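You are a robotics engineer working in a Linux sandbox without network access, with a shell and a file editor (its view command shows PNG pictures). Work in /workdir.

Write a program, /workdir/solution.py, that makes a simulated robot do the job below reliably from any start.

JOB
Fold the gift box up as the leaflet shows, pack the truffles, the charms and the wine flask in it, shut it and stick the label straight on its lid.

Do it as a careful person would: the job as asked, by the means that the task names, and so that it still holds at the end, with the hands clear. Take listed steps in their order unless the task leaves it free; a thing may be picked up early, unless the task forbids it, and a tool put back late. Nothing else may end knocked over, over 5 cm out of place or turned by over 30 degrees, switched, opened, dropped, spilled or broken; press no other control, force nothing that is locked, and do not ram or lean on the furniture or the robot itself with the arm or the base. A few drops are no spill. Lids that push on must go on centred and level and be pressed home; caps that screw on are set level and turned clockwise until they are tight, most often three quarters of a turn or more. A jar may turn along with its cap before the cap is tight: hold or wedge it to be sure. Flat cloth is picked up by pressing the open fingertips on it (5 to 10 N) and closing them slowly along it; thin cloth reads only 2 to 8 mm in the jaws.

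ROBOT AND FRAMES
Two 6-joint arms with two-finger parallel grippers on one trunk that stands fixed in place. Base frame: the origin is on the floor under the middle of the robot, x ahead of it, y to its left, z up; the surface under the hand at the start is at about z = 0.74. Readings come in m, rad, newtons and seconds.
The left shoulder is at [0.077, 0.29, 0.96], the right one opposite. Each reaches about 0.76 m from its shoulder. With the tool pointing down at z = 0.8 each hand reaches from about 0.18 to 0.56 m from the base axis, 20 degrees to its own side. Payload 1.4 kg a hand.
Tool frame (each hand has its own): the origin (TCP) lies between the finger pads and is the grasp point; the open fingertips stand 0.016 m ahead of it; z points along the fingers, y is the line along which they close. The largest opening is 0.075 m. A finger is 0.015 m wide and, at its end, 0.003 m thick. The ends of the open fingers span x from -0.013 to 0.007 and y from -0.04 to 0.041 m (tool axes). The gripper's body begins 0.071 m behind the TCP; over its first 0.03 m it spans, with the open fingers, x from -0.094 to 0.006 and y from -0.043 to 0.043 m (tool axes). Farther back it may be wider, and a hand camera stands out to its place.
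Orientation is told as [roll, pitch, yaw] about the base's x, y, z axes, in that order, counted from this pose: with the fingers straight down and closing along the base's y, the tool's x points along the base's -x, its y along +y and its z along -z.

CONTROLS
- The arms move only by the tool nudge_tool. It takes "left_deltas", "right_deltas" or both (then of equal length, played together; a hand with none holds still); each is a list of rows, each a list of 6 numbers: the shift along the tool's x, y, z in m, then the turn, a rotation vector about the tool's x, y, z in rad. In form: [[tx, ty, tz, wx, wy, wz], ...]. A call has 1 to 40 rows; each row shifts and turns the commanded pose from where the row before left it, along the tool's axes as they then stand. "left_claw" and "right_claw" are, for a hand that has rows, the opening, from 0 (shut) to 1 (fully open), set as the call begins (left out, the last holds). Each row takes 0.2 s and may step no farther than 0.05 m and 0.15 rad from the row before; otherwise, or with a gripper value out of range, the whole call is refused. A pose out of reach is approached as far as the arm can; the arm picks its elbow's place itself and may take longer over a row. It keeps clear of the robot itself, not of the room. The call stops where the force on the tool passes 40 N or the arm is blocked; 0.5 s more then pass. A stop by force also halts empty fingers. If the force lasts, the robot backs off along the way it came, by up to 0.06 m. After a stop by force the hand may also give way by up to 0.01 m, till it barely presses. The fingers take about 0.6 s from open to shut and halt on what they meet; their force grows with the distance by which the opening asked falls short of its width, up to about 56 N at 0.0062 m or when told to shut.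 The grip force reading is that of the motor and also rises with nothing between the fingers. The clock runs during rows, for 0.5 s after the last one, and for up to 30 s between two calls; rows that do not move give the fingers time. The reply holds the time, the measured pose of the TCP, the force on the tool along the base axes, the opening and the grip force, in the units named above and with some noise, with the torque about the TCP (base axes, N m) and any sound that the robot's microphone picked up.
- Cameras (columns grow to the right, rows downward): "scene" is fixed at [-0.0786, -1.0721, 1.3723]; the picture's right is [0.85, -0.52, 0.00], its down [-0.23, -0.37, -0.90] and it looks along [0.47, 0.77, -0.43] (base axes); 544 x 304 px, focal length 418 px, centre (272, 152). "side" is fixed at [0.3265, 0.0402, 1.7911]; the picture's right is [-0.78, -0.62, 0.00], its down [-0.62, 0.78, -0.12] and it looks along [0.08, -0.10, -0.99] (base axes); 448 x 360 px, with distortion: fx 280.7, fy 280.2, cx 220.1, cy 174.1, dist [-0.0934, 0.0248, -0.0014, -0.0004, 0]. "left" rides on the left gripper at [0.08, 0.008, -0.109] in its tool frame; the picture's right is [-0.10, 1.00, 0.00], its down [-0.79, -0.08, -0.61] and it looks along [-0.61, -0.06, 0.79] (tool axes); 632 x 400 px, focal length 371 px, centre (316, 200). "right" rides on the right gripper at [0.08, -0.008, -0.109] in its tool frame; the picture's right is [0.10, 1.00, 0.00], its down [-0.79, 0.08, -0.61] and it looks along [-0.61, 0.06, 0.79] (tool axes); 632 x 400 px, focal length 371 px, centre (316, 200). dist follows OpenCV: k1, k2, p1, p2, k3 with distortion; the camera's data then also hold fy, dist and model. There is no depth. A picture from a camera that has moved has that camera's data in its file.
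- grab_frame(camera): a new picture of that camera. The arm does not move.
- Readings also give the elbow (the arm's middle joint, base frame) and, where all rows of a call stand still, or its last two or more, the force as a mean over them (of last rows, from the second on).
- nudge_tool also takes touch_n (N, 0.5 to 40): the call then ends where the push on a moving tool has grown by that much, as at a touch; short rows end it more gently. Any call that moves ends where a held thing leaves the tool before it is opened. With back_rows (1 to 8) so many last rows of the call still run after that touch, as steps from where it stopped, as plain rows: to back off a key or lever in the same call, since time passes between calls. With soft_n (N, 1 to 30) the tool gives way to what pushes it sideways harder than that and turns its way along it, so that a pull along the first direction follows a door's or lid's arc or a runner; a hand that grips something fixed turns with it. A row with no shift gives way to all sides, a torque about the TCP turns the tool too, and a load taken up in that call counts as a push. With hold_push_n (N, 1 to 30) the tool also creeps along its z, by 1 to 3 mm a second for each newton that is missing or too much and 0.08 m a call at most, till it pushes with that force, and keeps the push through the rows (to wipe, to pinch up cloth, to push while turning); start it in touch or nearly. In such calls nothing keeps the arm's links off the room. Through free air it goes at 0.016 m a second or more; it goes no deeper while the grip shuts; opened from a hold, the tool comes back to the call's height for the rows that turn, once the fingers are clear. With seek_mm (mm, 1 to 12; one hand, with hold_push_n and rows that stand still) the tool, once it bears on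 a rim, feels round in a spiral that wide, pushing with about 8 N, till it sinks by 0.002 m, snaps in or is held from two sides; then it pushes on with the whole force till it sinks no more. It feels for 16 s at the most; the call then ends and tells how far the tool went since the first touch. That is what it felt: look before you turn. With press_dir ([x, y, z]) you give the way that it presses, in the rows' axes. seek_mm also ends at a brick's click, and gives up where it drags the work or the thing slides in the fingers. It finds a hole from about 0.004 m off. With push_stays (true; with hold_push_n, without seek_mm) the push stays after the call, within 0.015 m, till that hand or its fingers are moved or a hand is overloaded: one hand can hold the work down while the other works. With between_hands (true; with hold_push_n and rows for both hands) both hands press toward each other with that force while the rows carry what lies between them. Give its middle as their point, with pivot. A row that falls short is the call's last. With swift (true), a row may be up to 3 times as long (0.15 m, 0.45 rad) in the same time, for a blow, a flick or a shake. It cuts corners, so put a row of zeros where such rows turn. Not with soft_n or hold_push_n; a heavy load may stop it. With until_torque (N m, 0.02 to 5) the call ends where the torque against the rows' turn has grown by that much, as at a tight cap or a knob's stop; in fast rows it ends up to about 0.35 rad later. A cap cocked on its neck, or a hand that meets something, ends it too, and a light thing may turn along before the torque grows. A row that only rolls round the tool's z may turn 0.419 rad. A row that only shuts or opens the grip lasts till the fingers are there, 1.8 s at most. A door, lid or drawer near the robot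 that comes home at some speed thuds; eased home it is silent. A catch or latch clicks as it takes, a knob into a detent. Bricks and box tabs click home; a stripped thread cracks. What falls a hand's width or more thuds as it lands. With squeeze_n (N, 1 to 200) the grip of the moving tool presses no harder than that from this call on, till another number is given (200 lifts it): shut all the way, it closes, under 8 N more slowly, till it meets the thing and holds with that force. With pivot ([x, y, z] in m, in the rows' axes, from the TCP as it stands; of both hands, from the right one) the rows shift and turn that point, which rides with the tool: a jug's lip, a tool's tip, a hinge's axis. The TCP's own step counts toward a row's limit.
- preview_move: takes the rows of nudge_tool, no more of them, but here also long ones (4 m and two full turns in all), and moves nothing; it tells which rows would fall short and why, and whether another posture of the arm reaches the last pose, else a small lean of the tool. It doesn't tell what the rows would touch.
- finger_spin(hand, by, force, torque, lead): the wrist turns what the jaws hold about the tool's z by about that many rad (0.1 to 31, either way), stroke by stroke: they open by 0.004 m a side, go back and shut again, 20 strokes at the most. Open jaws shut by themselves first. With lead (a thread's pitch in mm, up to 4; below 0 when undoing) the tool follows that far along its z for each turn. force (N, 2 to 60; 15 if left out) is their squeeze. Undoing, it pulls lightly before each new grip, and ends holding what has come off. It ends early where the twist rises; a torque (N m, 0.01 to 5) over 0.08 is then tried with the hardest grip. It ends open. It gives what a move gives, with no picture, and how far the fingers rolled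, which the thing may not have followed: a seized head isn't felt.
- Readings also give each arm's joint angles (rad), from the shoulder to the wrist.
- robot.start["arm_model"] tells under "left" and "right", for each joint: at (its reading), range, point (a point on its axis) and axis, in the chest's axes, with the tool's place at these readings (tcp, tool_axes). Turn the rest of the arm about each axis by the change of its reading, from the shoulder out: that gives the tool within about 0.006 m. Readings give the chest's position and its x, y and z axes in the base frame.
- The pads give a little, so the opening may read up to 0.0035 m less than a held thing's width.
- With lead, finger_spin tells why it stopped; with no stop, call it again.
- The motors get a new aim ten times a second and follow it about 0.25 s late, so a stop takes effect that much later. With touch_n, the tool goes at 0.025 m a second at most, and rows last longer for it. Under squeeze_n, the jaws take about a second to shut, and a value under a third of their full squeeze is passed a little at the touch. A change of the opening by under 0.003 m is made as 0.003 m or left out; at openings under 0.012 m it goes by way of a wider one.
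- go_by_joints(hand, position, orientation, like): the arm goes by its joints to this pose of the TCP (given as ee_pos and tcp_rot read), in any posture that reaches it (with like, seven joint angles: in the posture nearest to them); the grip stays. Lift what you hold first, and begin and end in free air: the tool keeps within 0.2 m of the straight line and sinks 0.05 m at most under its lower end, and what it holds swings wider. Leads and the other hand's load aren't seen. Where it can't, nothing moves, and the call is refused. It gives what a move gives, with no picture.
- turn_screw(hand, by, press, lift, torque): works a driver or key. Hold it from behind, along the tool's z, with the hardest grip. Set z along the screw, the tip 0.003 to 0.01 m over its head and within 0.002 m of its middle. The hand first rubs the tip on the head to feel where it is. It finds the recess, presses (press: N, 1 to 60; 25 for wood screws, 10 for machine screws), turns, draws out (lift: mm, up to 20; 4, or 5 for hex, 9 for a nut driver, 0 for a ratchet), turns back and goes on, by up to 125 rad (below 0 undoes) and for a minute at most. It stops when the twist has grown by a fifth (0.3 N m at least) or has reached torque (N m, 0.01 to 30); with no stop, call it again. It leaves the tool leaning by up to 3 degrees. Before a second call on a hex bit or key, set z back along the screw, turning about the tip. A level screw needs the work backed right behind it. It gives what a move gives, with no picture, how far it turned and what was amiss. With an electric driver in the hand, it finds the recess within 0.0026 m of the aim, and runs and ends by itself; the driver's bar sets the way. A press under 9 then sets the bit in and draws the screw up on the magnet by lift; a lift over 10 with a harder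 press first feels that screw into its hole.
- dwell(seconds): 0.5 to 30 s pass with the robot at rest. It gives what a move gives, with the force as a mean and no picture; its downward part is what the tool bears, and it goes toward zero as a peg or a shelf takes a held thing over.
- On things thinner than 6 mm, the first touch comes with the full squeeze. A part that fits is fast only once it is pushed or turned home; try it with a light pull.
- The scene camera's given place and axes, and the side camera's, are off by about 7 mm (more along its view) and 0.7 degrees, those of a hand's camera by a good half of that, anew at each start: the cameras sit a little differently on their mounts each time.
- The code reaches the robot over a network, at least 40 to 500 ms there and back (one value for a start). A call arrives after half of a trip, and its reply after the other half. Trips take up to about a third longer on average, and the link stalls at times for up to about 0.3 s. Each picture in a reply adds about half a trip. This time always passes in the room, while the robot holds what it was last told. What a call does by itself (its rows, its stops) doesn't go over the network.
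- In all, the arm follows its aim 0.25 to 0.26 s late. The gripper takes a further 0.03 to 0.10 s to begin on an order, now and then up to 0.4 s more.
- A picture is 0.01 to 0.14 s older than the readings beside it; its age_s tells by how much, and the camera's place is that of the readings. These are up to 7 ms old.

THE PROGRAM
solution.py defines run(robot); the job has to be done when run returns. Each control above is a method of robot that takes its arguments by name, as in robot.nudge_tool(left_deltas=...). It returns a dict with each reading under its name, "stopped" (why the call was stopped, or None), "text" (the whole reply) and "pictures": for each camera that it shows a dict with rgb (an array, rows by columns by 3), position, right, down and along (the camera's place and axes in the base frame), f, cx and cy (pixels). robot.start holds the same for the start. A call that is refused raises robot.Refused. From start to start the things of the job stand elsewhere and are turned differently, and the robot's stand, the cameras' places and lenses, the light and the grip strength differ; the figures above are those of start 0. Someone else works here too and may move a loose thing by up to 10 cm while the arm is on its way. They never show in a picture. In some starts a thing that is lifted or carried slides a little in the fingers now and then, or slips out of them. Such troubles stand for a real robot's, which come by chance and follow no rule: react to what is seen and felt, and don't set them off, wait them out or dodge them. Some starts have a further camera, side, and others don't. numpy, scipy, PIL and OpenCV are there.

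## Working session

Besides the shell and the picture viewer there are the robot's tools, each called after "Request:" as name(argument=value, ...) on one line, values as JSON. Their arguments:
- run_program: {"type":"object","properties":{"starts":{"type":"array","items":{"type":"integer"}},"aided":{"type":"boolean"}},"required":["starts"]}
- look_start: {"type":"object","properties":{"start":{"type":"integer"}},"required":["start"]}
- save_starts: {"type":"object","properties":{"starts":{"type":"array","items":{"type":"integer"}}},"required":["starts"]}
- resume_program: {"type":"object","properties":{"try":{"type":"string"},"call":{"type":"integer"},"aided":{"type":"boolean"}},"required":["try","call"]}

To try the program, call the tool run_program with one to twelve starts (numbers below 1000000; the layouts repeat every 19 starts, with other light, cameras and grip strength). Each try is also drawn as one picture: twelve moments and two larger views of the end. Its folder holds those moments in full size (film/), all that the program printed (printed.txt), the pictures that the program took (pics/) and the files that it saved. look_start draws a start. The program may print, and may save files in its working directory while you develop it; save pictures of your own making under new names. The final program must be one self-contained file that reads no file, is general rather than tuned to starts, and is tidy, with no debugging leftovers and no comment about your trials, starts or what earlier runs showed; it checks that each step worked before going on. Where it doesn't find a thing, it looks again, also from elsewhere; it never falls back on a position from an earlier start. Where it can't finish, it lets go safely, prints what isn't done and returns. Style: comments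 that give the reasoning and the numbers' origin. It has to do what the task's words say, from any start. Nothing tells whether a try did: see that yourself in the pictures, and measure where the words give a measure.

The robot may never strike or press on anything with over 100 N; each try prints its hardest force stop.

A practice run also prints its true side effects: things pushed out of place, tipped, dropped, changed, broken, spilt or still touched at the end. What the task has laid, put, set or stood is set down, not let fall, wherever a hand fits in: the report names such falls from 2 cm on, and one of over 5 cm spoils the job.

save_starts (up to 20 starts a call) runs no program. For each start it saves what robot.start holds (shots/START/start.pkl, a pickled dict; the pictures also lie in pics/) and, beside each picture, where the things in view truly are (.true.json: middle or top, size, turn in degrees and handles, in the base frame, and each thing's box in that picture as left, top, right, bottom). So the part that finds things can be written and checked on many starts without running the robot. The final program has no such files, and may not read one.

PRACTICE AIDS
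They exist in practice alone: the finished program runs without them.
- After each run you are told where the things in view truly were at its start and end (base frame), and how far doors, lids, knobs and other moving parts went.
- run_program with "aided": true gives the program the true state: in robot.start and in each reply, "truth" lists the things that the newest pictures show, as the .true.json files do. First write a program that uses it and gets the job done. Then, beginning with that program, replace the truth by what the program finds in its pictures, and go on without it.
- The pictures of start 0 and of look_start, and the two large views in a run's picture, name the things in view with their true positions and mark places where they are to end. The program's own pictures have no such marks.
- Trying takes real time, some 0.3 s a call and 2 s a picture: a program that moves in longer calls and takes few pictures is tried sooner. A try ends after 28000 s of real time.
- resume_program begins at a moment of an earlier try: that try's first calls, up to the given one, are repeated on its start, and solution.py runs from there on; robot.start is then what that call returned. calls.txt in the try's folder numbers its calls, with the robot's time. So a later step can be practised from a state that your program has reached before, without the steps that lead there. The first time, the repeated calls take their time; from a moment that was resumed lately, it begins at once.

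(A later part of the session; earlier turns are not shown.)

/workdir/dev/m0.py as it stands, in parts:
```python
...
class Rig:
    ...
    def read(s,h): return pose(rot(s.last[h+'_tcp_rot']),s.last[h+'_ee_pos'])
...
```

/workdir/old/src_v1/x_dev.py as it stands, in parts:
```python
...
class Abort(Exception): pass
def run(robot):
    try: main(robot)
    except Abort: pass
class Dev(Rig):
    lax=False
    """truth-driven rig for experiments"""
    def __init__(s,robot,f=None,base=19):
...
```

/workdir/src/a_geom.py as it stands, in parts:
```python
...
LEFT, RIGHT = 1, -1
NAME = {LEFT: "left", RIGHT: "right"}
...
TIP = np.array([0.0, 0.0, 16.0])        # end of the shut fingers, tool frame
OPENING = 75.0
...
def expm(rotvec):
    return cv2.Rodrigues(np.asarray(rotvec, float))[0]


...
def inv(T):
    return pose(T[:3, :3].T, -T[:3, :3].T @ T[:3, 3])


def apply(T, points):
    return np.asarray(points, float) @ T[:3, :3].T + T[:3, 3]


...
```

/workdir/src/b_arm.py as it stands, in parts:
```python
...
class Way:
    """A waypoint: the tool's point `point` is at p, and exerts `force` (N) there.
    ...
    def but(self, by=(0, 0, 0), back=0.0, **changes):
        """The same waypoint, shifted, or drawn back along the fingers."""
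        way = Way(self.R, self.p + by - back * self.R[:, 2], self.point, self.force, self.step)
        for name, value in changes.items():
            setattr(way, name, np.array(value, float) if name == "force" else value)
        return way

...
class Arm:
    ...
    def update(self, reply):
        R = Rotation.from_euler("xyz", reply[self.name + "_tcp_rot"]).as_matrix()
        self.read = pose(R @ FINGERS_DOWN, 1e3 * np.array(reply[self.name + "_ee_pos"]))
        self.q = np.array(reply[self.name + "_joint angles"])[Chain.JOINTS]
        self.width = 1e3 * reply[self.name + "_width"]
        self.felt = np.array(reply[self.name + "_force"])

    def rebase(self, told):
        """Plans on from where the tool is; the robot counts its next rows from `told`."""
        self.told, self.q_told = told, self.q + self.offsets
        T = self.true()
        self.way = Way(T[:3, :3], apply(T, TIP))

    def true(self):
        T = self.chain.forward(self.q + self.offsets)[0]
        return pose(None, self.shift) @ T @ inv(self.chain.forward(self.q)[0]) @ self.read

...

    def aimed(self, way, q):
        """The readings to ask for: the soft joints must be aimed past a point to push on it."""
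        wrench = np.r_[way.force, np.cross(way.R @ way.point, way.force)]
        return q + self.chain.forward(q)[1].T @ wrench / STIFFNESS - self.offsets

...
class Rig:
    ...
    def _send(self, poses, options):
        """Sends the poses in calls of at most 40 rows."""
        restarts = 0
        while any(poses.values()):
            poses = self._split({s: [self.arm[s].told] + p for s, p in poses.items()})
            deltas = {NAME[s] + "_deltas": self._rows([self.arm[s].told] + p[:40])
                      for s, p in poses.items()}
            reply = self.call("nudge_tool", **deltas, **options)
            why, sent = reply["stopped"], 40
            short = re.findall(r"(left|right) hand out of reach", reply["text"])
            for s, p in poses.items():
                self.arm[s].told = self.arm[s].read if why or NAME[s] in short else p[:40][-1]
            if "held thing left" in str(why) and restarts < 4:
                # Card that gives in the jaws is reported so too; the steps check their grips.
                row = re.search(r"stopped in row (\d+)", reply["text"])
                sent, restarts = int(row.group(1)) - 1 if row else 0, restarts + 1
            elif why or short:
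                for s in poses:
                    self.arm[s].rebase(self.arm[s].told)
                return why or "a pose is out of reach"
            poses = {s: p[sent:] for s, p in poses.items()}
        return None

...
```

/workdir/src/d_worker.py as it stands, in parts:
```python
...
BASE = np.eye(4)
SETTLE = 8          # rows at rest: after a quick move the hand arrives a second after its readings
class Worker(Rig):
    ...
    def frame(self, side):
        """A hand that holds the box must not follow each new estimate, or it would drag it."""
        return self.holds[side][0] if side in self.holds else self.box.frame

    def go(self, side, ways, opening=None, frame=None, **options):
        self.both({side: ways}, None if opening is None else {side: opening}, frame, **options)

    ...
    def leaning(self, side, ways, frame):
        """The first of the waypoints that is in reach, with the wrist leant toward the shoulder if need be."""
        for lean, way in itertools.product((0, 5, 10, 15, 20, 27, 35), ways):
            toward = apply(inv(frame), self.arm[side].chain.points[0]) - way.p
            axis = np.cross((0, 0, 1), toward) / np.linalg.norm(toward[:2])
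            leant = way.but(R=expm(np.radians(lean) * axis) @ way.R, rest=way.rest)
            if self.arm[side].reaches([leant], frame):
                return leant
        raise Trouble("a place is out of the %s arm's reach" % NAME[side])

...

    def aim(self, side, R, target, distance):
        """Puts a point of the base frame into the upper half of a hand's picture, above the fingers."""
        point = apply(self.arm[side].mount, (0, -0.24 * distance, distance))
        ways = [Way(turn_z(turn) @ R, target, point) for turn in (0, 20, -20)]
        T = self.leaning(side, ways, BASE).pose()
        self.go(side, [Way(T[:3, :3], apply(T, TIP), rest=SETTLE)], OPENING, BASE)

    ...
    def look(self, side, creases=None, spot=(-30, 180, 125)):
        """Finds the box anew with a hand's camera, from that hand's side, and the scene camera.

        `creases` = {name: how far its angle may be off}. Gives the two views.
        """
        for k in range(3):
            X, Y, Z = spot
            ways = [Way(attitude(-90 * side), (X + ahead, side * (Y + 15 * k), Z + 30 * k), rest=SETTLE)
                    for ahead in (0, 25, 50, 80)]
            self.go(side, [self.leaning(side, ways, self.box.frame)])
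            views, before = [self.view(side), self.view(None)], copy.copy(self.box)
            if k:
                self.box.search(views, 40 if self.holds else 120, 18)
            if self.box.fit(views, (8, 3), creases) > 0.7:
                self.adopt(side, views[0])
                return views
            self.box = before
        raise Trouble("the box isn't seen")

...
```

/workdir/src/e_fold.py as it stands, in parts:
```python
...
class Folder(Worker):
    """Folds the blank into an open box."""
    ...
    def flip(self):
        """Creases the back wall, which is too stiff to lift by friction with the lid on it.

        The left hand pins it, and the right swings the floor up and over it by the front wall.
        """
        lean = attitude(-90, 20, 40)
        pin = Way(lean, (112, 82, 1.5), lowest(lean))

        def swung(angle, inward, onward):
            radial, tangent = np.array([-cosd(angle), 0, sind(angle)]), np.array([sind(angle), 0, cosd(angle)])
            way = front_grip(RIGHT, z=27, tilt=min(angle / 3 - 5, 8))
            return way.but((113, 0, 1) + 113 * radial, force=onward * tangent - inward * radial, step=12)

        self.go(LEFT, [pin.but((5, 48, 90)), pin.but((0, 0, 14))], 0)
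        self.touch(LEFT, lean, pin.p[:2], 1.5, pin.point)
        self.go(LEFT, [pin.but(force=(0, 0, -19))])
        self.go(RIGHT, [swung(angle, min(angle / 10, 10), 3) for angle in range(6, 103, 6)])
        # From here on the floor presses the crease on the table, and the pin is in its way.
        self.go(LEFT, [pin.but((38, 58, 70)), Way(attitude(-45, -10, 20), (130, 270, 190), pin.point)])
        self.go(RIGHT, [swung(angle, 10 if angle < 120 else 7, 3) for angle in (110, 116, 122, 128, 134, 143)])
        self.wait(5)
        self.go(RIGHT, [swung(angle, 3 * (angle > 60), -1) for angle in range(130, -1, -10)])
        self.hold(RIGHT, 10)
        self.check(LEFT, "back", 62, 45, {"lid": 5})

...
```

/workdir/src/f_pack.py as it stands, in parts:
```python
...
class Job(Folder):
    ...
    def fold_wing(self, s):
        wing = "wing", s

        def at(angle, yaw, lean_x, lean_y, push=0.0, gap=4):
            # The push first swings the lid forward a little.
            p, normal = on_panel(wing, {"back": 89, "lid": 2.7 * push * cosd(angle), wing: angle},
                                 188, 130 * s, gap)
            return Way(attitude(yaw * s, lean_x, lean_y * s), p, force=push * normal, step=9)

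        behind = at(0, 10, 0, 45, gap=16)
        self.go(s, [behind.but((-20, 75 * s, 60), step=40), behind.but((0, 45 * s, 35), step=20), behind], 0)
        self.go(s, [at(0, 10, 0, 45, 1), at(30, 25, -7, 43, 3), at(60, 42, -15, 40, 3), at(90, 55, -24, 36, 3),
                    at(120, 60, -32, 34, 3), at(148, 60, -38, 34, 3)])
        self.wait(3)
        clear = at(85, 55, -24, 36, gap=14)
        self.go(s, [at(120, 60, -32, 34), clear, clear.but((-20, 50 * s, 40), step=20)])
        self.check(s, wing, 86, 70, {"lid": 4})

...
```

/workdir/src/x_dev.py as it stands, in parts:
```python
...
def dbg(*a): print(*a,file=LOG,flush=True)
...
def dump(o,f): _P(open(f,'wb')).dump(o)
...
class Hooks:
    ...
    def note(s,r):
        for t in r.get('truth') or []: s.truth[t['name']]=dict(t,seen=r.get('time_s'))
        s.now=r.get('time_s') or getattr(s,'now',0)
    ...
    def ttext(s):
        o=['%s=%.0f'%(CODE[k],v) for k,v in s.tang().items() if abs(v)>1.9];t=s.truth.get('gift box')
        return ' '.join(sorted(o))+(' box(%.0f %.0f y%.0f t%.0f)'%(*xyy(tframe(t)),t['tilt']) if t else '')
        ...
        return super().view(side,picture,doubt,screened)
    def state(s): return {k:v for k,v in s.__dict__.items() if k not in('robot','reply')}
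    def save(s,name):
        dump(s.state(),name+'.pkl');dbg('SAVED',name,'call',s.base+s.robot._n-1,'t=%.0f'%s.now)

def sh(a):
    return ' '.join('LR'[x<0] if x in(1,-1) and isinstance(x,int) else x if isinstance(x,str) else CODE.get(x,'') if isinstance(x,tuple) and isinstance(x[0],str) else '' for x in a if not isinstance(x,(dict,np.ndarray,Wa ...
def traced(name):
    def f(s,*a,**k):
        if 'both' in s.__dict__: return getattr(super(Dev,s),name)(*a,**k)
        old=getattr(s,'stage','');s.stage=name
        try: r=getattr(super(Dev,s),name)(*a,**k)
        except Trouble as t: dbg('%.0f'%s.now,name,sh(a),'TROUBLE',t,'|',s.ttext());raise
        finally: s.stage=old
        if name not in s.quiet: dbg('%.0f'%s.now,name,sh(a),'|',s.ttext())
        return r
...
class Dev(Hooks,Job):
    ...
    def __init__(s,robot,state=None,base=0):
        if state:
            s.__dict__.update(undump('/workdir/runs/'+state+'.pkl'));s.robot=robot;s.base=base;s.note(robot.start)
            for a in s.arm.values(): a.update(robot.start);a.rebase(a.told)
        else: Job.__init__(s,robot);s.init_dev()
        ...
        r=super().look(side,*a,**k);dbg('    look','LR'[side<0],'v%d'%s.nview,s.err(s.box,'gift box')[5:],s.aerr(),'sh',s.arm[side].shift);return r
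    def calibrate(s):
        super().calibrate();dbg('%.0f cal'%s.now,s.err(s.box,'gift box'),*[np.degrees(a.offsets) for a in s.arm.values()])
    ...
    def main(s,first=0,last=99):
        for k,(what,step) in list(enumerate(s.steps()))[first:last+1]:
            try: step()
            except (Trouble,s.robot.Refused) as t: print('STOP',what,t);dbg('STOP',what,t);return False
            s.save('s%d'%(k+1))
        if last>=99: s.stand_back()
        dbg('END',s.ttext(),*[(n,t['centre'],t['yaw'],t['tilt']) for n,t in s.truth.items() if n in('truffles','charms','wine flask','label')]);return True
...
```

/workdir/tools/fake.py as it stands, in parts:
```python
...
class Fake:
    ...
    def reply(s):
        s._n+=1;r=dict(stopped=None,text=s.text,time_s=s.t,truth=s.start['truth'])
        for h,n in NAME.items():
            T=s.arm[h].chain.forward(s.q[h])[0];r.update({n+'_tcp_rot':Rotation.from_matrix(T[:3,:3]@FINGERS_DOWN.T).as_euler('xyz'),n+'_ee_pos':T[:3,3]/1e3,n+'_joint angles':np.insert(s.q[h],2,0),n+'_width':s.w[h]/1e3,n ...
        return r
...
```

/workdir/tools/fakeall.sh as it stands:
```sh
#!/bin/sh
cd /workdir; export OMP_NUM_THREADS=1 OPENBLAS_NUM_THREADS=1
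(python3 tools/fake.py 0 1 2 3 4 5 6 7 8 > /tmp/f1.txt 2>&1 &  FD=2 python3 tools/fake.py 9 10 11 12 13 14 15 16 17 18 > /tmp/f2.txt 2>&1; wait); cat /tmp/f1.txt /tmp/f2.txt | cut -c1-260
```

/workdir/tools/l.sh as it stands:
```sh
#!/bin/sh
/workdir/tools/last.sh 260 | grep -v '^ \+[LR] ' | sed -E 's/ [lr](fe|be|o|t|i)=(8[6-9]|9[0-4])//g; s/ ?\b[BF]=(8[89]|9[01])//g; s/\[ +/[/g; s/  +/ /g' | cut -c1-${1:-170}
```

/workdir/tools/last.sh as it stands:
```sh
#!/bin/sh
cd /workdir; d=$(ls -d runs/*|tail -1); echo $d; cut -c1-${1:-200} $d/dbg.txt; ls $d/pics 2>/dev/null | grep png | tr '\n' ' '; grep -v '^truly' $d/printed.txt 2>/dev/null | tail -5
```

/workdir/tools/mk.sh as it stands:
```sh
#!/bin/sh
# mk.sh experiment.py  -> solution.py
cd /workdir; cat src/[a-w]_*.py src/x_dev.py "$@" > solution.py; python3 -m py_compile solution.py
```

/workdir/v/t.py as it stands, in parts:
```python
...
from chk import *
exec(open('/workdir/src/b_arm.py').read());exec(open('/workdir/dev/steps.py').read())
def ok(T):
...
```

```bash
cd /workdir && python3 - <<'E'
p='src/f_pack.py';s=open(p).read()
s=s.replace("behind.but((-20, 75 * s, 60), step=40), behind.but((0, 45 * s, 35), step=20)","behind.but((-20, 75 * s, 20), step=40), behind.but((0, 45 * s, 12), step=20)")
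s=s.replace("clear.but((-20, 50 * s, 40), step=20)","clear.but((-20, 60 * s, 20), step=20)")
open(p,'w').write(s)
p='src/b_arm.py';s=open(p).read()
s=s.replace('''            short = re.findall(r"(left|right) hand out of reach", reply["text"])
''','''            # Only the last row matters: the arm gets past one on the way as well as it can.
            last = str(len(next(iter(deltas.values()))))
            short = [name for name, rows in re.findall(r"(left|right) hand out of reach[^:]*: row ([\\d, ]+)",
                                                       reply["text"]) if last in re.findall(r"\\d+", rows)]
''')
s=s.replace('''            elif why or short:
''','''            elif why or any(self.arm[s].astray() for s, p in poses.items() if NAME[s] in short and len(p) <= 40):
''')
s=s.replace('''    def aimed(self''','''    def astray(self):
        return np.linalg.norm(apply(self.true(), self.way.point) - self.way.p) > 8

    def aimed(self''')
open(p,'w').write(s)
p='src/d_worker.py';s=open(p).read()
s=s.replace('''    def aim(self, side''','''    def settle(self, side, way, frame, opening=None):
        """Goes to a waypoint in free air, and comes to rest there for a picture."""
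        self.go(side, [way.but(rest=SETTLE)], opening, frame)
        arm = self.arm[side]
        if np.linalg.norm(arm.read[:3, 3] - arm.told[:3, 3]) > 4:       # it has lost count
            arm.rebase(arm.read)

    def aim(self, side''')
s=s.replace("self.go(side, [Way(T[:3, :3], apply(T, TIP), rest=SETTLE)], OPENING, BASE)","self.settle(side, Way(T[:3, :3], apply(T, TIP)), BASE, OPENING)")
s=s.replace(", Z + 30 * k), rest=SETTLE)",", Z + 30 * k))").replace("self.go(side, [self.leaning(side, ways, self.box.frame)])","self.settle(side, self.leaning(side, ways, self.box.frame), self.box.frame)")
s=s.replace("way.but(R=expm(np.radians(lean) * axis) @ way.R, rest=way.rest)","way.but(R=expm(np.radians(lean) * axis) @ way.R)")
open(p,'w').write(s)
p='src/x_dev.py';s=open(p).read()
s=s.replace("    def calibrate(s):","""    def settle(s,side,way,frame,opening=None):
        a=s.arm[side];s.go(side,[way.but(rest=SETTLE)],opening,frame);d=np.linalg.norm(a.read[:3,3]-a.told[:3,3])
        if d>2.5: dbg('    settle off %.1f'%d)
        if d>4: a.rebase(a.read)
    def calibrate(s):""")
open(p,'w').write(s)
E
tools/mk.sh dev/j1.py; python3 tools/fake.py 5
```

```text
5 t=662 308,-59,-1 330,-103,2 345,-1,3 332,49,1 358,-1,27 349,-3,16 ([0.0, 0.0], 52, 12, -1) 
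     arms-1@lift_fro:1197 arms-2@lock_wal:1372 reachR-10@fold_win:1579 reachR-4@withdraw:799
```

Request:
run_program(starts=[7], aided=true)

```text
start 7: the program ran to its end; ended at 233 s after 105 calls; force stops 0; side effects: gift box front is still touched; picture: runs/079_start7/film.png
truly, at the start (base frame, m): gift box middle [0.383, 0.024, 0.741], turned -70.0 degrees; truffles middle [0.388, 0.352, 0.753], turned 74.0 degrees; gift box inside top [0.387, 0.026, 0.743], turned -70.0 degrees; charms middle [0.47, 0.328, 0.753], turned 74.0 degrees; wine flask middle [0.307, 0.376, 0.755], turned 164.0 degrees; label middle [0.395, -0.358, 0.815], turned -105.0 degrees; gift box left inner wall middle [0.313, 0.218, 0.741], turned to 0.0 degrees (shut 90.0, open 0.0); gift box left wall top middle [0.326, 0.182, 0.741], turned to 0.0 degrees (shut 90.0, open 0.0); gift box left outer wall middle [0.339, 0.146, 0.741], turned to -0.0 degrees (shut 90.0, open 0.0); gift box front wall middle [0.297, -0.007, 0.741], turned to 0.0 degrees (shut 90.0, open 0.0); gift box right front ear middle [0.338, -0.115, 0.741], turned to -0.0 degrees (shut 90.0, open 0.0); gift box left back ear middle [0.429, 0.164, 0.741], turned to 0.0 degrees (shut 90.0, open 0.0); gift box left front ear middle [0.259, 0.101, 0.741], turned to -0.0 degrees (shut 90.0, open 0.0); gift tray middle [0.388, 0.352, 0.746], turned 74.0 degrees; gift box right outer wall middle [0.428, -0.097, 0.741], turned to -0.0 degrees (shut 90.0, open 0.0); gift box left lid wing middle [0.517, 0.189, 0.741], turned to 0.0 degrees (shut 90.0, open 0.0)
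truly, at the end (base frame, m): gift box middle [0.314, -0.023, 0.741], turned -90.0 degrees; truffles middle [0.388, 0.352, 0.753], turned 74.0 degrees; gift box inside top [0.318, -0.023, 0.743], turned -90.0 degrees; charms middle [0.47, 0.328, 0.753], turned 74.0 degrees; wine flask middle [0.307, 0.376, 0.755], turned 164.0 degrees; label middle [0.395, -0.358, 0.815], turned -105.0 degrees; gift box right front ear middle [0.257, -0.138, 0.776], turned to 0.0 degrees (shut 90.0, open 0.0); gift box front wall middle [0.257, -0.023, 0.777], turned to 89.3 degrees (shut 90.0, open 0.0); gift box right outer wall middle [0.313, -0.152, 0.742], turned to 0.6 degrees (shut 90.0, open 0.0); gift box right wall top middle [0.313, -0.191, 0.742], turned to -0.0 degrees (shut 90.0, open 0.0); gift box right back ear middle [0.398, -0.139, 0.761], turned to 0.9 degrees (shut 90.0, open 0.0); gift box right inner wall middle [0.313, -0.229, 0.743], turned to -0.0 degrees (shut 90.0, open 0.0); gift box back wall middle [0.4, -0.024, 0.762], turned to 35.1 degrees (shut 90.0, open 0.0); gift box left front ear middle [0.258, 0.092, 0.776], turned to 1.2 degrees (shut 90.0, open 0.0); gift box left inner wall middle [0.315, 0.183, 0.742], turned to -0.0 degrees (shut 90.0, open 0.0); gift box left outer wall middle [0.314, 0.106, 0.742], turned to 0.3 degrees (shut 90.0, open 0.0)
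truly, parts that move: gift box left inner wall turns from 90 (shut) to 0 (open) degrees: 0 at the start, 0 to 0 on the way, -0 at the end; gift box left wall top turns from 90 (shut) to 0 (open) degrees: 0 at the start, 0 to 0 on the way, -0 at the end; gift box left outer wall turns from 90 (shut) to 0 (open) degrees: -0 at the start, -0 to 2.3 on the way, 0.3 at the end; gift box front wall turns from 90 (shut) to 0 (open) degrees: 0 at the start, 0 to 89.4 on the way, 89.3 at the end; gift box right front ear turns from 90 (shut) to 0 (open) degrees: -0 at the start, -0 to -0 on the way, 0 at the end; gift box left back ear turns from 90 (shut) to 0 (open) degrees: 0 at the start, 0 to 1 on the way, 0.7 at the end; gift box left front ear turns from 90 (shut) to 0 (open) degrees: -0 at the start, -0.2 to 1.2 on the way, 1.2 at the end; gift box right outer wall turns from 90 (shut) to 0 (open) degrees: -0 at the start, -0 to 0.9 on the way, 0.6 at the end
STOP raising the front and back walls raising the back wall: the crease has not stayed bent
```

```bash
cd /workdir && cut -c1-200 runs/079_start7/dbg.txt; grep -n -A16 "^def flip" dev/steps.py | cut -c1-260; grep -l "flip" dev/f*.py
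```

```text
56 cal t box e(-2.3 -1.9 y-0.0) [-1.0  0.8 -0.4  0.9 -2.3  0.4] [-0.1  0.2  0.4  0.4  0.5  0.2]
71 survey  tray e(-6.2 1.8 y-0.2) eeder e(-8.9 -3.8 y0.2)
SAVED s1 call 35 t=71
    look R v23  e(-2.2 -2.5 y0.0)  sh [-0.1  0.4  0.8]
76 make_room R |  box(383 24 y20 t0)
    look L v25  e(-2.8 -3.5 y0.6)  sh [ 0.1 -0.3  1.4]
107 lift_front  | F=71 box(384 24 y20 t0)
115 carry R   | F=82 box(324 -18 y1 t1)
    look L v27  e(-2.3 -0.6 y0.1)  sh [-0.2  2.7  0.3]
    look L v29  e(-1.6 0.4 y-0.5)  sh [-0.1  4.2 -0.3]
154 flip  TROUBLE the crease has not stayed bent | B=30 F=89 box(316 -21 y0 t0)
    look L v31  e(-2.4 0.6 y-0.5)  sh [-0.0  4.5 -0.1]
191 flip  TROUBLE the crease has not stayed bent | B=36 F=89 box(315 -23 y0 t0)
    settle off 2.8
    look L v33  e(-2.1 -0.1 y-0.4)  sh [-0.1  4.4  0.2]
229 flip  TROUBLE the crease has not stayed bent | B=35 F=89 box(314 -23 y0 t0)
STOP raising the front and back walls raising the back wall: the crease has not stayed bent
29:def flip(g,s,top=143,dw=6):
30-    H=attitude(s*90,20,-s*40);hc=lowest(H);hp=(112,-s*82,1.5);Y=s*GY
31-    g.go('',-s,[Way(H,(117,-s*130,90),hc),Way(H,(*hp[:2],15),hc)]);g.touch(-s,H,hp[:2],1.5,hc)
32-    g.go('hold',-s,[Way(H,hp,hc,(0,0,-19))])
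33-    def at(th,Fr=0,Ft=0):
34-        lam=min(th/3-5,8);u=np.array([-cosd(th),0,sind(th)]);t=np.array([sind(th),0,cosd(th)])
35-        return Way(grasp(s,lam),np.array([56.5,Y,1])+113*u+27*np.array([sind(lam),0,cosd(lam)]),force=Ft*t-Fr*u,step=12)
36-    for ths in((5,10,15,20,25,30),(36,42,48,54,60,66),(72,78,84,90,96,102)): g.go('f%d'%ths[-1],s,[at(th,min(th/10,10),3) for th in ths])
37-    g.go('off',-s,[Way(H,(150,-s*140,70),hc)]);g.go('off',-s,[Way(attitude(s*45,-10,-s*20),(130,-s*270,190),hc)])
38-    for ths in((110,116,122),(128,134,top)): g.go('f%d'%ths[-1],s,[at(th,10 if th<120 else 7,3) for th in ths])
39-    g.call("dwell",seconds=dw)
40-    g.snap()
41-    for ths in((130,120,110,100,90),(80,70,60,50,40,30,20,10,0)): g.go('b%d'%ths[-1],s,[at(th,3 if th>60 else 0,-1) for th in ths])
42-    g.snap()
43-def over_front(g,s,Y=48):
44-    def at(lam,F=0): return Way(grasp(s,lam),(-56.5+28*sind(lam),s*Y,1+28*cosd(lam)),force=(0,0,-F),step=10)
45-    g.go('ov',s,[at(0,4),at(30,5),at(46,5)]);g.go('ov',s,[at(20,5),at(0,10)])
```

```bash
cd /workdir && ls runs/079_start7 | head -8 | tr '\n' ' '; ls runs/079_start7/film | tr '\n' ' '; sed -n '36,75p' runs/079_start7/calls.txt | cut -c1-60 | tr '\n' ';'; grep -h "^f[0-9]\|^b[0-9]\|^hold\|^off" runs/039_start7/dbg.txt | cut -c1-130 | head -14
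```

```text
calls.txt dbg.txt film film.png pics printed.txt s1.pkl solution.py 00_0s.png 01_15s.png 02_48s.png 03_57s.png 04_68s.png 05_81s.png 06_107s.png 07_120s.png 08_150s.png 09_174s.png 10_217s.png 11_233s.png 36 71.5 s nudge_tool;37 75.8 s nudge_tool;38 76.0 s grab_frame;39 76.2 s grab_frame;40 79.4 s nudge_tool;41 81.3 s nudge_tool;42 82.4 s nudge_tool;43 83.9 s nudge_tool;44 85.6 s nudge_tool;45 87.1 s nudge_tool;46 89.6 s nudge_tool;47 91.5 s nudge_tool;48 93.0 s nudge_tool;49 94.5 s nudge_tool;50 96.2 s nudge_tool;51 97.9 s nudge_tool;52 99.8 s nudge_tool;53 101.5 s nudge_tool;54 103.4 s nudge_tool;55 107.3 s nudge_tool;56 107.5 s grab_frame;57 107.8 s grab_frame;58 112.2 s nudge_tool;59 114.9 s nudge_tool;60 116.0 s nudge_tool;61 119.7 s nudge_tool;62 120.0 s grab_frame;63 120.3 s grab_frame;64 123.1 s nudge_tool;65 124.8 s nudge_tool;66 125.9 s nudge_tool;67 131.4 s nudge_tool;68 134.3 s nudge_tool;69 136.6 s nudge_tool;70 142.3 s dwell;71 148.9 s nudge_tool;72 150.3 s nudge_tool;73 154.1 s nudge_tool;74 154.2 s grab_frame;75 154.5 s grab_frame;hold L [120.0  86.3  -1.7] F[-1  0 22] w0 F=82 box(305 2 743 y0 t1)
f30 R [-40.5 -50.5  84.5] F[-8 -4  0] w2 B=12 F=73 L=10 box(313 0 777 y2 t23)
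f66 R [ 17.2 -52.1 128.9] F[-7 -4  3] w2 B=62 F=35 box(341 -1 795 y3 t63)
f104 R [ 72.4 -51.8 136.0] F[-4 -3 10] w2 B=91 F=11 box(367 0 798 y3 t91)
off L [149.6 140.2  71.2] F[3 1 0] w0 F=10 box(368 0 798 y3 t92)
off L [128.9 269.3 188.3] F[-2  0 -2] w0 B=92 F=10 box(368 0 798 y3 t92)
f122 R [116.1 -48.3 123.7] F[-1 -2  8] w2 B=117 F=-19 box(393 1 792 y2 t117)
f140 R [138.6 -47.5 100.6] F[-2 -2 10] w2 B=137 F=-38 box(403 3 780 y0 t137)
b90 R [ 57.0 -46.2 139.3] F[3 1 1] w2 B=90 F=9 box(360 3 798 y0 t90)
b50 R [-16.5 -45.4 116.1] F[1 0 3] w2 B=55 F=46 box(322 4 787 y0 t53)
b0 R [-58.1 -44.5  29.2] F[-1 -1  3] w2 B=55 F=84 box(310 6 742 y1 t1)
```

View /workdir/runs/079_start7/film.png

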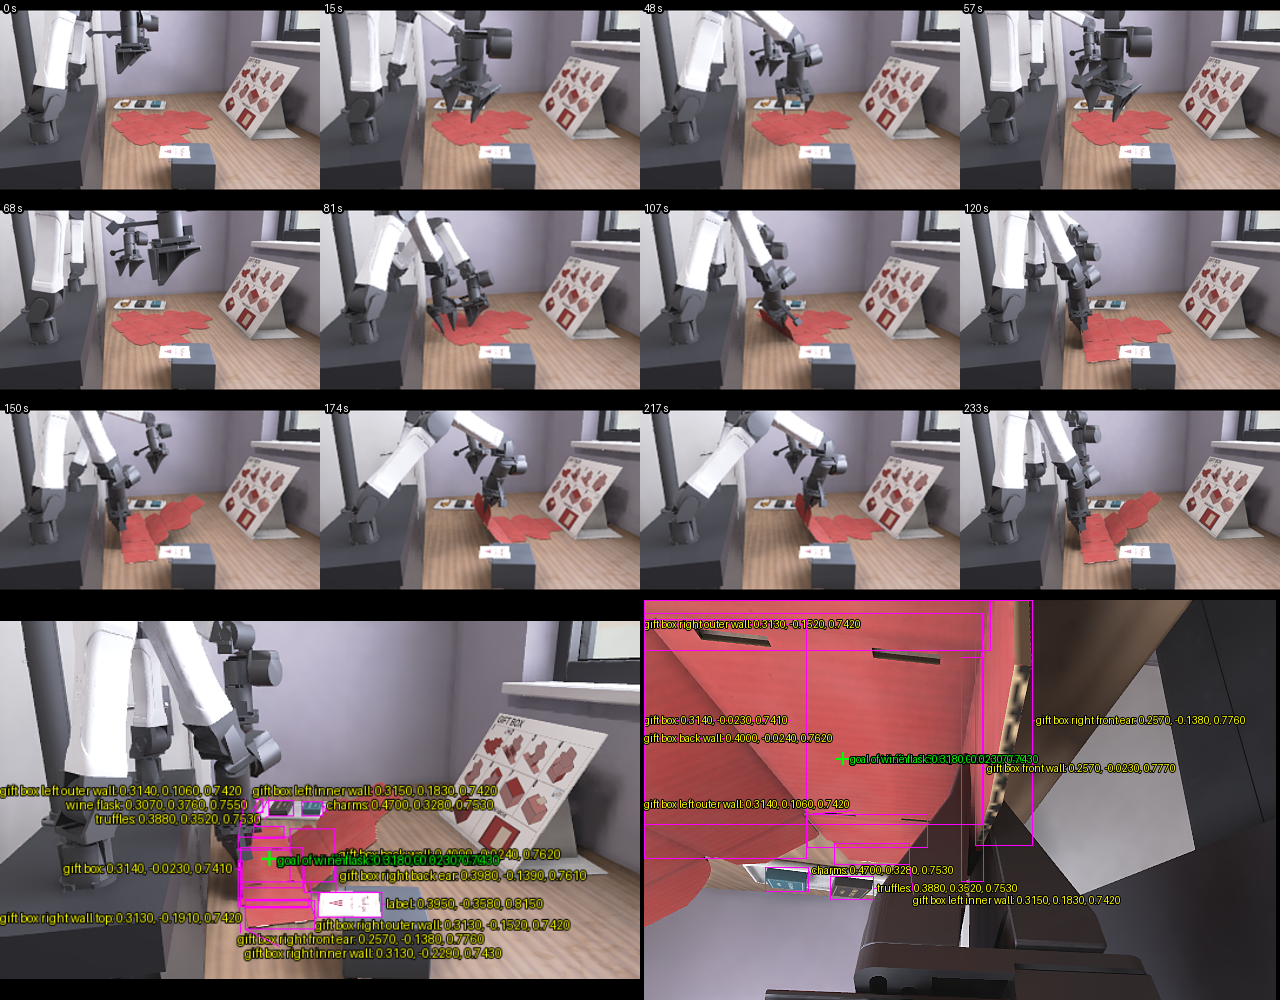

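```bash
cd /workdir && python3 - <<'E'
p='src/x_dev.py';s=open(p).read()
s=s.replace("        old=getattr(s,'stage','');s.stage=name","        old=getattr(s,'stage','');s.stage=name;c=s.base+s.robot._n-1\n        if s.keep: dump(s.state(),'c%d.pkl'%c)")
s=s.replace("if name not in s.quiet: dbg('%.0f'%s.now,name","if name not in s.quiet: dbg('%.0f c%d'%(s.now,c),name").replace("dbg('%.0f'%s.now,name,sh(a),'TROUBLE'","dbg('%.0f c%d'%(s.now,c),name,sh(a),'TROUBLE'")
s=s.replace("    def settle(s","""    watch=()
    def play(s,paths,*a,**k):
        r=super().play(paths,*a,**k)
        if s.stage in s.watch:
            o=[]
            for h in paths:
                A=s.arm[h];F=inv(s.frame(h));o.append('%s %s>%s F%s w%.0f'%('LR'[h<0],apply(F,A.way.p).round().astype(int),apply(F@A.true(),A.way.point).round().astype(int),A.felt.round().astype(int),A.width))
            dbg('      c%d'%(s.base+s.robot._n-1),*o,'|',s.ttext())
        return r
    stage=''
    def settle(s""")
s=s.replace("def state(s): return {k:v for k,v in s.__dict__.items() if k not in('robot','reply')}","def state(s): return {k:v for k,v in s.__dict__.items() if k not in('robot','reply','watch')}")
s=s.replace("s.robot=robot;s.base=base;s.note(robot.start)\n            for a in s.arm.values(): a.update(robot.start);a.rebase(a.told)","s.robot=robot;s.base=base;s.note(robot.start)")
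open(p,'w').write(s)
open('dev/j3.py','w').write('''
def run(robot):
    g=robot.g=Dev(robot,'079_start7/s1',35);g.watch=('flip',)
    Folder.attempt=lambda s,w,f,*a,**k:f(*a)
    g.main(1,1)
''')
E
tools/mk.sh dev/j3.py
```

```text
(no output)
```

Request:
resume_program(try="079_start7", call=35, aided=true)

```text
start 7: the program ran to its end; ended at 155 s after 40 calls; force stops 0; side effects: gift box front is still touched; picture: runs/080_start7/film.png
truly, at the start (base frame, m): gift box middle [0.383, 0.024, 0.741], turned -70.0 degrees; truffles middle [0.388, 0.352, 0.753], turned 74.0 degrees; gift box inside top [0.387, 0.026, 0.743], turned -70.0 degrees; charms middle [0.47, 0.328, 0.753], turned 74.0 degrees; wine flask middle [0.307, 0.376, 0.755], turned 164.0 degrees; label middle [0.395, -0.358, 0.815], turned -105.0 degrees; gift box left inner wall middle [0.313, 0.218, 0.741], turned to 0.0 degrees (shut 90.0, open 0.0); gift box left wall top middle [0.326, 0.182, 0.741], turned to 0.0 degrees (shut 90.0, open 0.0); gift box left outer wall middle [0.339, 0.146, 0.741], turned to -0.0 degrees (shut 90.0, open 0.0); gift box front wall middle [0.297, -0.007, 0.741], turned to 0.0 degrees (shut 90.0, open 0.0); gift box right front ear middle [0.338, -0.115, 0.741], turned to -0.0 degrees (shut 90.0, open 0.0); gift box left back ear middle [0.429, 0.164, 0.741], turned to 0.0 degrees (shut 90.0, open 0.0); gift box left front ear middle [0.259, 0.101, 0.741], turned to -0.0 degrees (shut 90.0, open 0.0); gift tray middle [0.388, 0.352, 0.746], turned 74.0 degrees; gift box right outer wall middle [0.428, -0.097, 0.741], turned to -0.0 degrees (shut 90.0, open 0.0); gift box left lid wing middle [0.517, 0.189, 0.741],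 turned to 0.0 degrees (shut 90.0, open 0.0)
truly, at the end (base frame, m): gift box middle [0.314, -0.022, 0.741], turned -90.0 degrees; truffles middle [0.388, 0.352, 0.753], turned 74.0 degrees; gift box inside top [0.318, -0.022, 0.743], turned -90.0 degrees; charms middle [0.47, 0.328, 0.753], turned 74.0 degrees; wine flask middle [0.307, 0.376, 0.755], turned 164.0 degrees; label middle [0.395, -0.358, 0.815], turned -105.0 degrees; gift box right front ear middle [0.257, -0.137, 0.776], turned to 0.0 degrees (shut 90.0, open 0.0); gift box front wall middle [0.257, -0.022, 0.777], turned to 88.9 degrees (shut 90.0, open 0.0); gift box right outer wall middle [0.314, -0.151, 0.742], turned to 0.3 degrees (shut 90.0, open 0.0); gift box right wall top middle [0.314, -0.19, 0.742], turned to -0.0 degrees (shut 90.0, open 0.0); gift box left front ear middle [0.257, 0.093, 0.776], turned to -0.2 degrees (shut 90.0, open 0.0); gift box left wall top middle [0.315, 0.146, 0.742], turned to -0.0 degrees (shut 90.0, open 0.0); gift box left inner wall middle [0.315, 0.184, 0.742], turned to -0.0 degrees (shut 90.0, open 0.0); gift box left outer wall middle [0.315, 0.107, 0.742], turned to 0.5 degrees (shut 90.0, open 0.0); gift box right back ear middle [0.4, -0.138, 0.759], turned to 0.6 degrees (shut 90.0, open 0.0); gift box right inner wall middle [0.314, -0.228, 0.742], turned to -0.0 degrees (shut 90.0, open 0.0)
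truly, parts that move: gift box left inner wall turns from 90 (shut) to 0 (open) degrees: 0 at the start, 0 to 0 on the way, -0 at the end; gift box left wall top turns from 90 (shut) to 0 (open) degrees: 0 at the start, 0 to 0 on the way, -0 at the end; gift box left outer wall turns from 90 (shut) to 0 (open) degrees: -0 at the start, -0 to 1.4 on the way, 0.5 at the end; gift box front wall turns from 90 (shut) to 0 (open) degrees: 0 at the start, 0 to 88.9 on the way, 88.9 at the end; gift box right front ear turns from 90 (shut) to 0 (open) degrees: -0 at the start, -0 to -0 on the way, 0 at the end; gift box left back ear turns from 90 (shut) to 0 (open) degrees: 0 at the start, 0 to 0.8 on the way, 0.8 at the end; gift box left front ear turns from 90 (shut) to 0 (open) degrees: -0 at the start, -0.2 to -0 on the way, -0.2 at the end; gift box right outer wall turns from 90 (shut) to 0 (open) degrees: -0 at the start, -0 to 0.6 on the way, 0.3 at the end
STOP raising the front and back walls the crease has not stayed bent
```

```bash
cd /workdir && tools/l.sh
```

```text
runs/080_start7
 look R v23 e(-2.1 -2.5 y0.0) sh [-0.1 0.2 0.8]
76 c39 make_room R | box(383 24 y20 t0)
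 look L v25 e(-2.9 -3.7 y0.4) sh [0.1 -0.3 1.5]
107 c35 lift_front | F=71 box(384 24 y20 t0)
116 c57 carry R | F=82 box(321 -19 y1 t1)
 look L v27 e(-3.1 -0.6 y-0.5) sh [0.1 2.3 0.7]
 c64 L [112 82 16]>[113 82 15] F[0 0 1] w0 | F=87 box(320 -20 y1 t0)
 c65 L [112 82 2]>[114 86 -2] F[0 0 12] w0 | F=87 box(320 -20 y1 t0)
 c66 L [112 82 2]>[113 86 -3] F[2 1 25] w0 | F=87 box(320 -20 y1 t0)
 c67 R [84 -62 138]>[59 -65 136] F[-6 2 12] w2 | B=78 F=25 box(369 -22 y3 t79)
 c68 L [130 270 190]>[130 269 190] F[2 0 1] w0 | B=46 F=48 box(429 -35 y1 t49)
 c69 R [151 -62 96]>[125 -65 91] F[-4 -2 1] w2 | B=41 F=71 box(477 -25 y0 t32)
 c71 R [-59 -62 28]>[-59 -61 29] F[-1 -3 10] w2 | B=30 F=84 box(314 -22 y0 t0)
 c72 R [-56 -62 28]>[-56 -63 28] F[-2 -3 20] w2 | B=30 box(314 -22 y0 t0)
 c73 L [-30 180 125]>[-31 179 125] F[0 0 1] w0 | B=30 box(314 -22 y0 t0)
 look L v29 e(-1.6 -0.2 y-0.3) sh [-0.2 4.0 -0.6]
155 c63 flip TROUBLE the crease has not stayed bent | B=30 box(314 -22 y0 t0)
STOP raising the front and back walls the crease has not stayed bent
049_right.png 050_scene.png 072_left.png 073_scene.png 079_left.png 080_scene.png 094_left.png 095_scene.png STOP raising the front and back walls the crease has not stay
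```

```bash
cd /workdir && python3 - <<'E'
p='src/e_fold.py';s=open(p).read()
s=s.replace('''        self.go(RIGHT, [swung(angle, min(angle / 10, 10), 3) for angle in range(6, 103, 6)])
''','''        # The two creases take 6 N at the front wall.
        self.go(RIGHT, [swung(angle, min(angle / 7, 14), min(3 + angle / 20, 6)) for angle in range(6, 103, 6)])
        top = 102
        for _ in range(3):
            self.go(RIGHT, [swung(top, 14, 6).but(rest=3)])
            lag = swung(104, 0, 0).p[0] - apply(inv(self.frame(RIGHT)) @ self.arm[RIGHT].true(), TIP)[0]
            if lag < 5:
                break
            top += min(lag / 2, 8)
''')
s=s.replace("[swung(angle, 10 if angle < 120 else 7, 3) for angle in (110, 116, 122, 128, 134, 143)]","[swung(max(angle, top), 14 - (angle - 110) / 5, 5) for angle in range(110, 147, 6)]")
open(p,'w').write(s)
open('dev/j3.py','w').write('''
def run(robot):
    g=robot.g=Dev(robot,'080_start7/c63',63);g.watch=('flip',)
    g.flip();g.watch=();g.save('s2');g.main(2)
''')
E
tools/mk.sh dev/j3.py
```

```text
(no output)
```

Request:
resume_program(try="080_start7", call=63, aided=true)

```text
start 7: the program ran to its end; ended at 304 s after 80 calls; force stops 0; side effects: gift box front is still touched; picture: runs/081_start7/film.png
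truly, at the start (base frame, m): gift box middle [0.383, 0.024, 0.741], turned -70.0 degrees; truffles middle [0.388, 0.352, 0.753], turned 74.0 degrees; gift box inside top [0.387, 0.026, 0.743], turned -70.0 degrees; charms middle [0.47, 0.328, 0.753], turned 74.0 degrees; wine flask middle [0.307, 0.376, 0.755], turned 164.0 degrees; label middle [0.395, -0.358, 0.815], turned -105.0 degrees; gift box left inner wall middle [0.313, 0.218, 0.741], turned to 0.0 degrees (shut 90.0, open 0.0); gift box left wall top middle [0.326, 0.182, 0.741], turned to 0.0 degrees (shut 90.0, open 0.0); gift box left outer wall middle [0.339, 0.146, 0.741], turned to -0.0 degrees (shut 90.0, open 0.0); gift box front wall middle [0.297, -0.007, 0.741], turned to 0.0 degrees (shut 90.0, open 0.0); gift box right front ear middle [0.338, -0.115, 0.741], turned to -0.0 degrees (shut 90.0, open 0.0); gift box left back ear middle [0.429, 0.164, 0.741], turned to 0.0 degrees (shut 90.0, open 0.0); gift box left front ear middle [0.259, 0.101, 0.741], turned to -0.0 degrees (shut 90.0, open 0.0); gift tray middle [0.388, 0.352, 0.746], turned 74.0 degrees; gift box right outer wall middle [0.428, -0.097, 0.741], turned to -0.0 degrees (shut 90.0, open 0.0); gift box left lid wing middle [0.517, 0.189, 0.741], turned to 0.0 degrees (shut 90.0, open 0.0)
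truly, at the end (base frame, m): gift box middle [0.335, -0.018, 0.741], turned -91.0 degrees; truffles middle [0.388, 0.352, 0.753], turned 74.0 degrees; gift box inside top [0.339, -0.018, 0.743], turned -91.0 degrees; charms middle [0.47, 0.328, 0.753], turned 74.0 degrees; wine flask middle [0.307, 0.376, 0.755], turned 164.0 degrees; label middle [0.395, -0.358, 0.815], turned -105.0 degrees; gift box right front ear middle [0.276, -0.132, 0.776], turned to -0.0 degrees (shut 90.0, open 0.0); gift box front wall middle [0.278, -0.017, 0.777], turned to 89.0 degrees (shut 90.0, open 0.0); gift box right outer wall middle [0.333, -0.147, 0.742], turned to 0.5 degrees (shut 90.0, open 0.0); gift box right wall top middle [0.332, -0.186, 0.742], turned to 0.6 degrees (shut 90.0, open 0.0); gift box left inner wall middle [0.339, 0.147, 0.828], turned to 1.4 degrees (shut 90.0, open 0.0); gift box right back ear middle [0.41, -0.135, 0.769], turned to 0.2 degrees (shut 90.0, open 0.0); gift box back wall middle [0.413, -0.02, 0.77], turned to 53.4 degrees (shut 90.0, open 0.0); gift box right inner wall middle [0.331, -0.224, 0.743], turned to 0.4 degrees (shut 90.0, open 0.0); gift box left wall top middle [0.338, 0.126, 0.796], turned to 9.3 degrees (shut 90.0, open 0.0); gift box left front ear middle [0.305, 0.075, 0.776], turned to 85.3 degrees (shut 90.0, open 0.0)
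truly, parts that move: gift box left inner wall turns from 90 (shut) to 0 (open) degrees: 0 at the start, 0 to 14.1 on the way, 1.4 at the end; gift box left wall top turns from 90 (shut) to 0 (open) degrees: 0 at the start, 0 to 21.4 on the way, 9.3 at the end; gift box left outer wall turns from 90 (shut) to 0 (open) degrees: -0 at the start, -0 to 90.4 on the way, 46.8 at the end; gift box front wall turns from 90 (shut) to 0 (open) degrees: 0 at the start, -46 to 91.1 on the way, 89 at the end; gift box right front ear turns from 90 (shut) to 0 (open) degrees: -0 at the start, -0 to 0.1 on the way, -0 at the end; gift box left back ear turns from 90 (shut) to 0 (open) degrees: 0 at the start, 0 to 91.5 on the way, 91.5 at the end; gift box left front ear turns from 90 (shut) to 0 (open) degrees: -0 at the start, -0 to 142.3 on the way, 85.3 at the end; gift box right outer wall turns from 90 (shut) to 0 (open) degrees: -0 at the start, -3.8 to 2.5 on the way, 0.5 at the end
STOP folding the ears in raising the left wall: the box isn't seen
```

```bash
cd /workdir && tools/l.sh
```

```text
runs/081_start7
 c64 L [112 82 16]>[113 82 15] F[2 -1 0] w0 | F=87 box(320 -20 y1 t0)
 c65 L [112 82 2]>[113 85 -2] F[0 1 13] w0 | F=87 box(320 -20 y1 t0)
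 c66 L [112 82 2]>[112 86 -3] F[1 1 24] w0 | F=87 box(320 -20 y1 t0)
 c67 R [84 -62 138]>[76 -65 138] F[-5 2 21] w2 | F=12 lo=2 box(378 -22 y3 t88)
 c68 R [84 -62 138]>[76 -65 138] F[-3 2 22] w2 | F=11 lo=2 box(379 -22 y3 t88)
 c69 R [95 -62 135]>[83 -65 137] F[-3 1 26] w2 | B=92 F=9 lo=2 box(382 -22 y3 t92)
 c70 L [130 270 190]>[131 270 188] F[-1 0 -1] w0 | B=93 F=7 lo=2 box(384 -22 y3 t93)
 c71 R [154 -62 91]>[142 -60 96] F[1 -2 18] w2 | B=139 F=-44 L=5 lo=2 ro=-4 box(404 -20 y0 t145)
 c73 R [-59 -62 28]>[-60 -58 30] F[0 -1 3] w2 | B=65 F=84 L=6 lo=2 box(312 -17 y1 t1)
 c74 R [-56 -62 28]>[-57 -60 28] F[-2 3 9] w2 | B=65 L=6 lo=2 box(312 -17 y1 t0)
 c75 L [-30 180 125]>[-30 180 124] F[2 -1 1] w0 | B=65 L=6 box(312 -17 y1 t0)
 look L v29 e(-2.0 -0.1 y-0.2) L-8 sh [0.0 3.9 -0.6]
157 c63 flip | B=65 L=6 box(312 -17 y1 t0)
SAVED s2 call 77 t=157
162 c77 carry R | B=65 L=6 box(330 -12 y0 t0)
 look L v31 e(-1.7 0.4 y-0.3) L-8 sh [0.4 3.8 -0.2]
 look L v33 e(-2.7 1.4 y-0.4) lbe+51 L-5 sh [-0.8 6.2 -0.3]
188 c81 fold_back_ear L | B=78 L=6 lbe=25 box(323 -15 y1 t0)
 look L v35 e(-2.0 2.3 y-0.3) lbe+51 L-6 sh [0.7 5.7 -1.0]
206 c88 fold_front_ear L | B=78 L=6 lbe=25 lfe=81 box(328 -17 y-2 t0)
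237 c95 raise_flap L TROUBLE the box isn't seen | B=52 L=6 lbe=77 lfe=84 lo=36 box(334 -19 y-1 t0)
270 c111 raise_flap L TROUBLE the box isn't seen | B=52 L=6 lfe=85 lo=46 lt=8 box(336 -18 y-1 t0)
 settle off 2.7
 settle off 3.4
 settle off 3.2
302 c127 raise_flap L TROUBLE the box isn't seen | B=53 L=6 lfe=85 lo=47 lt=9 box(335 -18 y-1 t0)
STOP folding the ears in raising the left wall: the box isn't seen
082_scene.png 098_left.png 099_scene.png 102_left.png 103_scene.png 111_left.png 112_scene.png 119_left.png 120_scene.png 130_left.png 131_scene.png 133_left.png 134_scen
```

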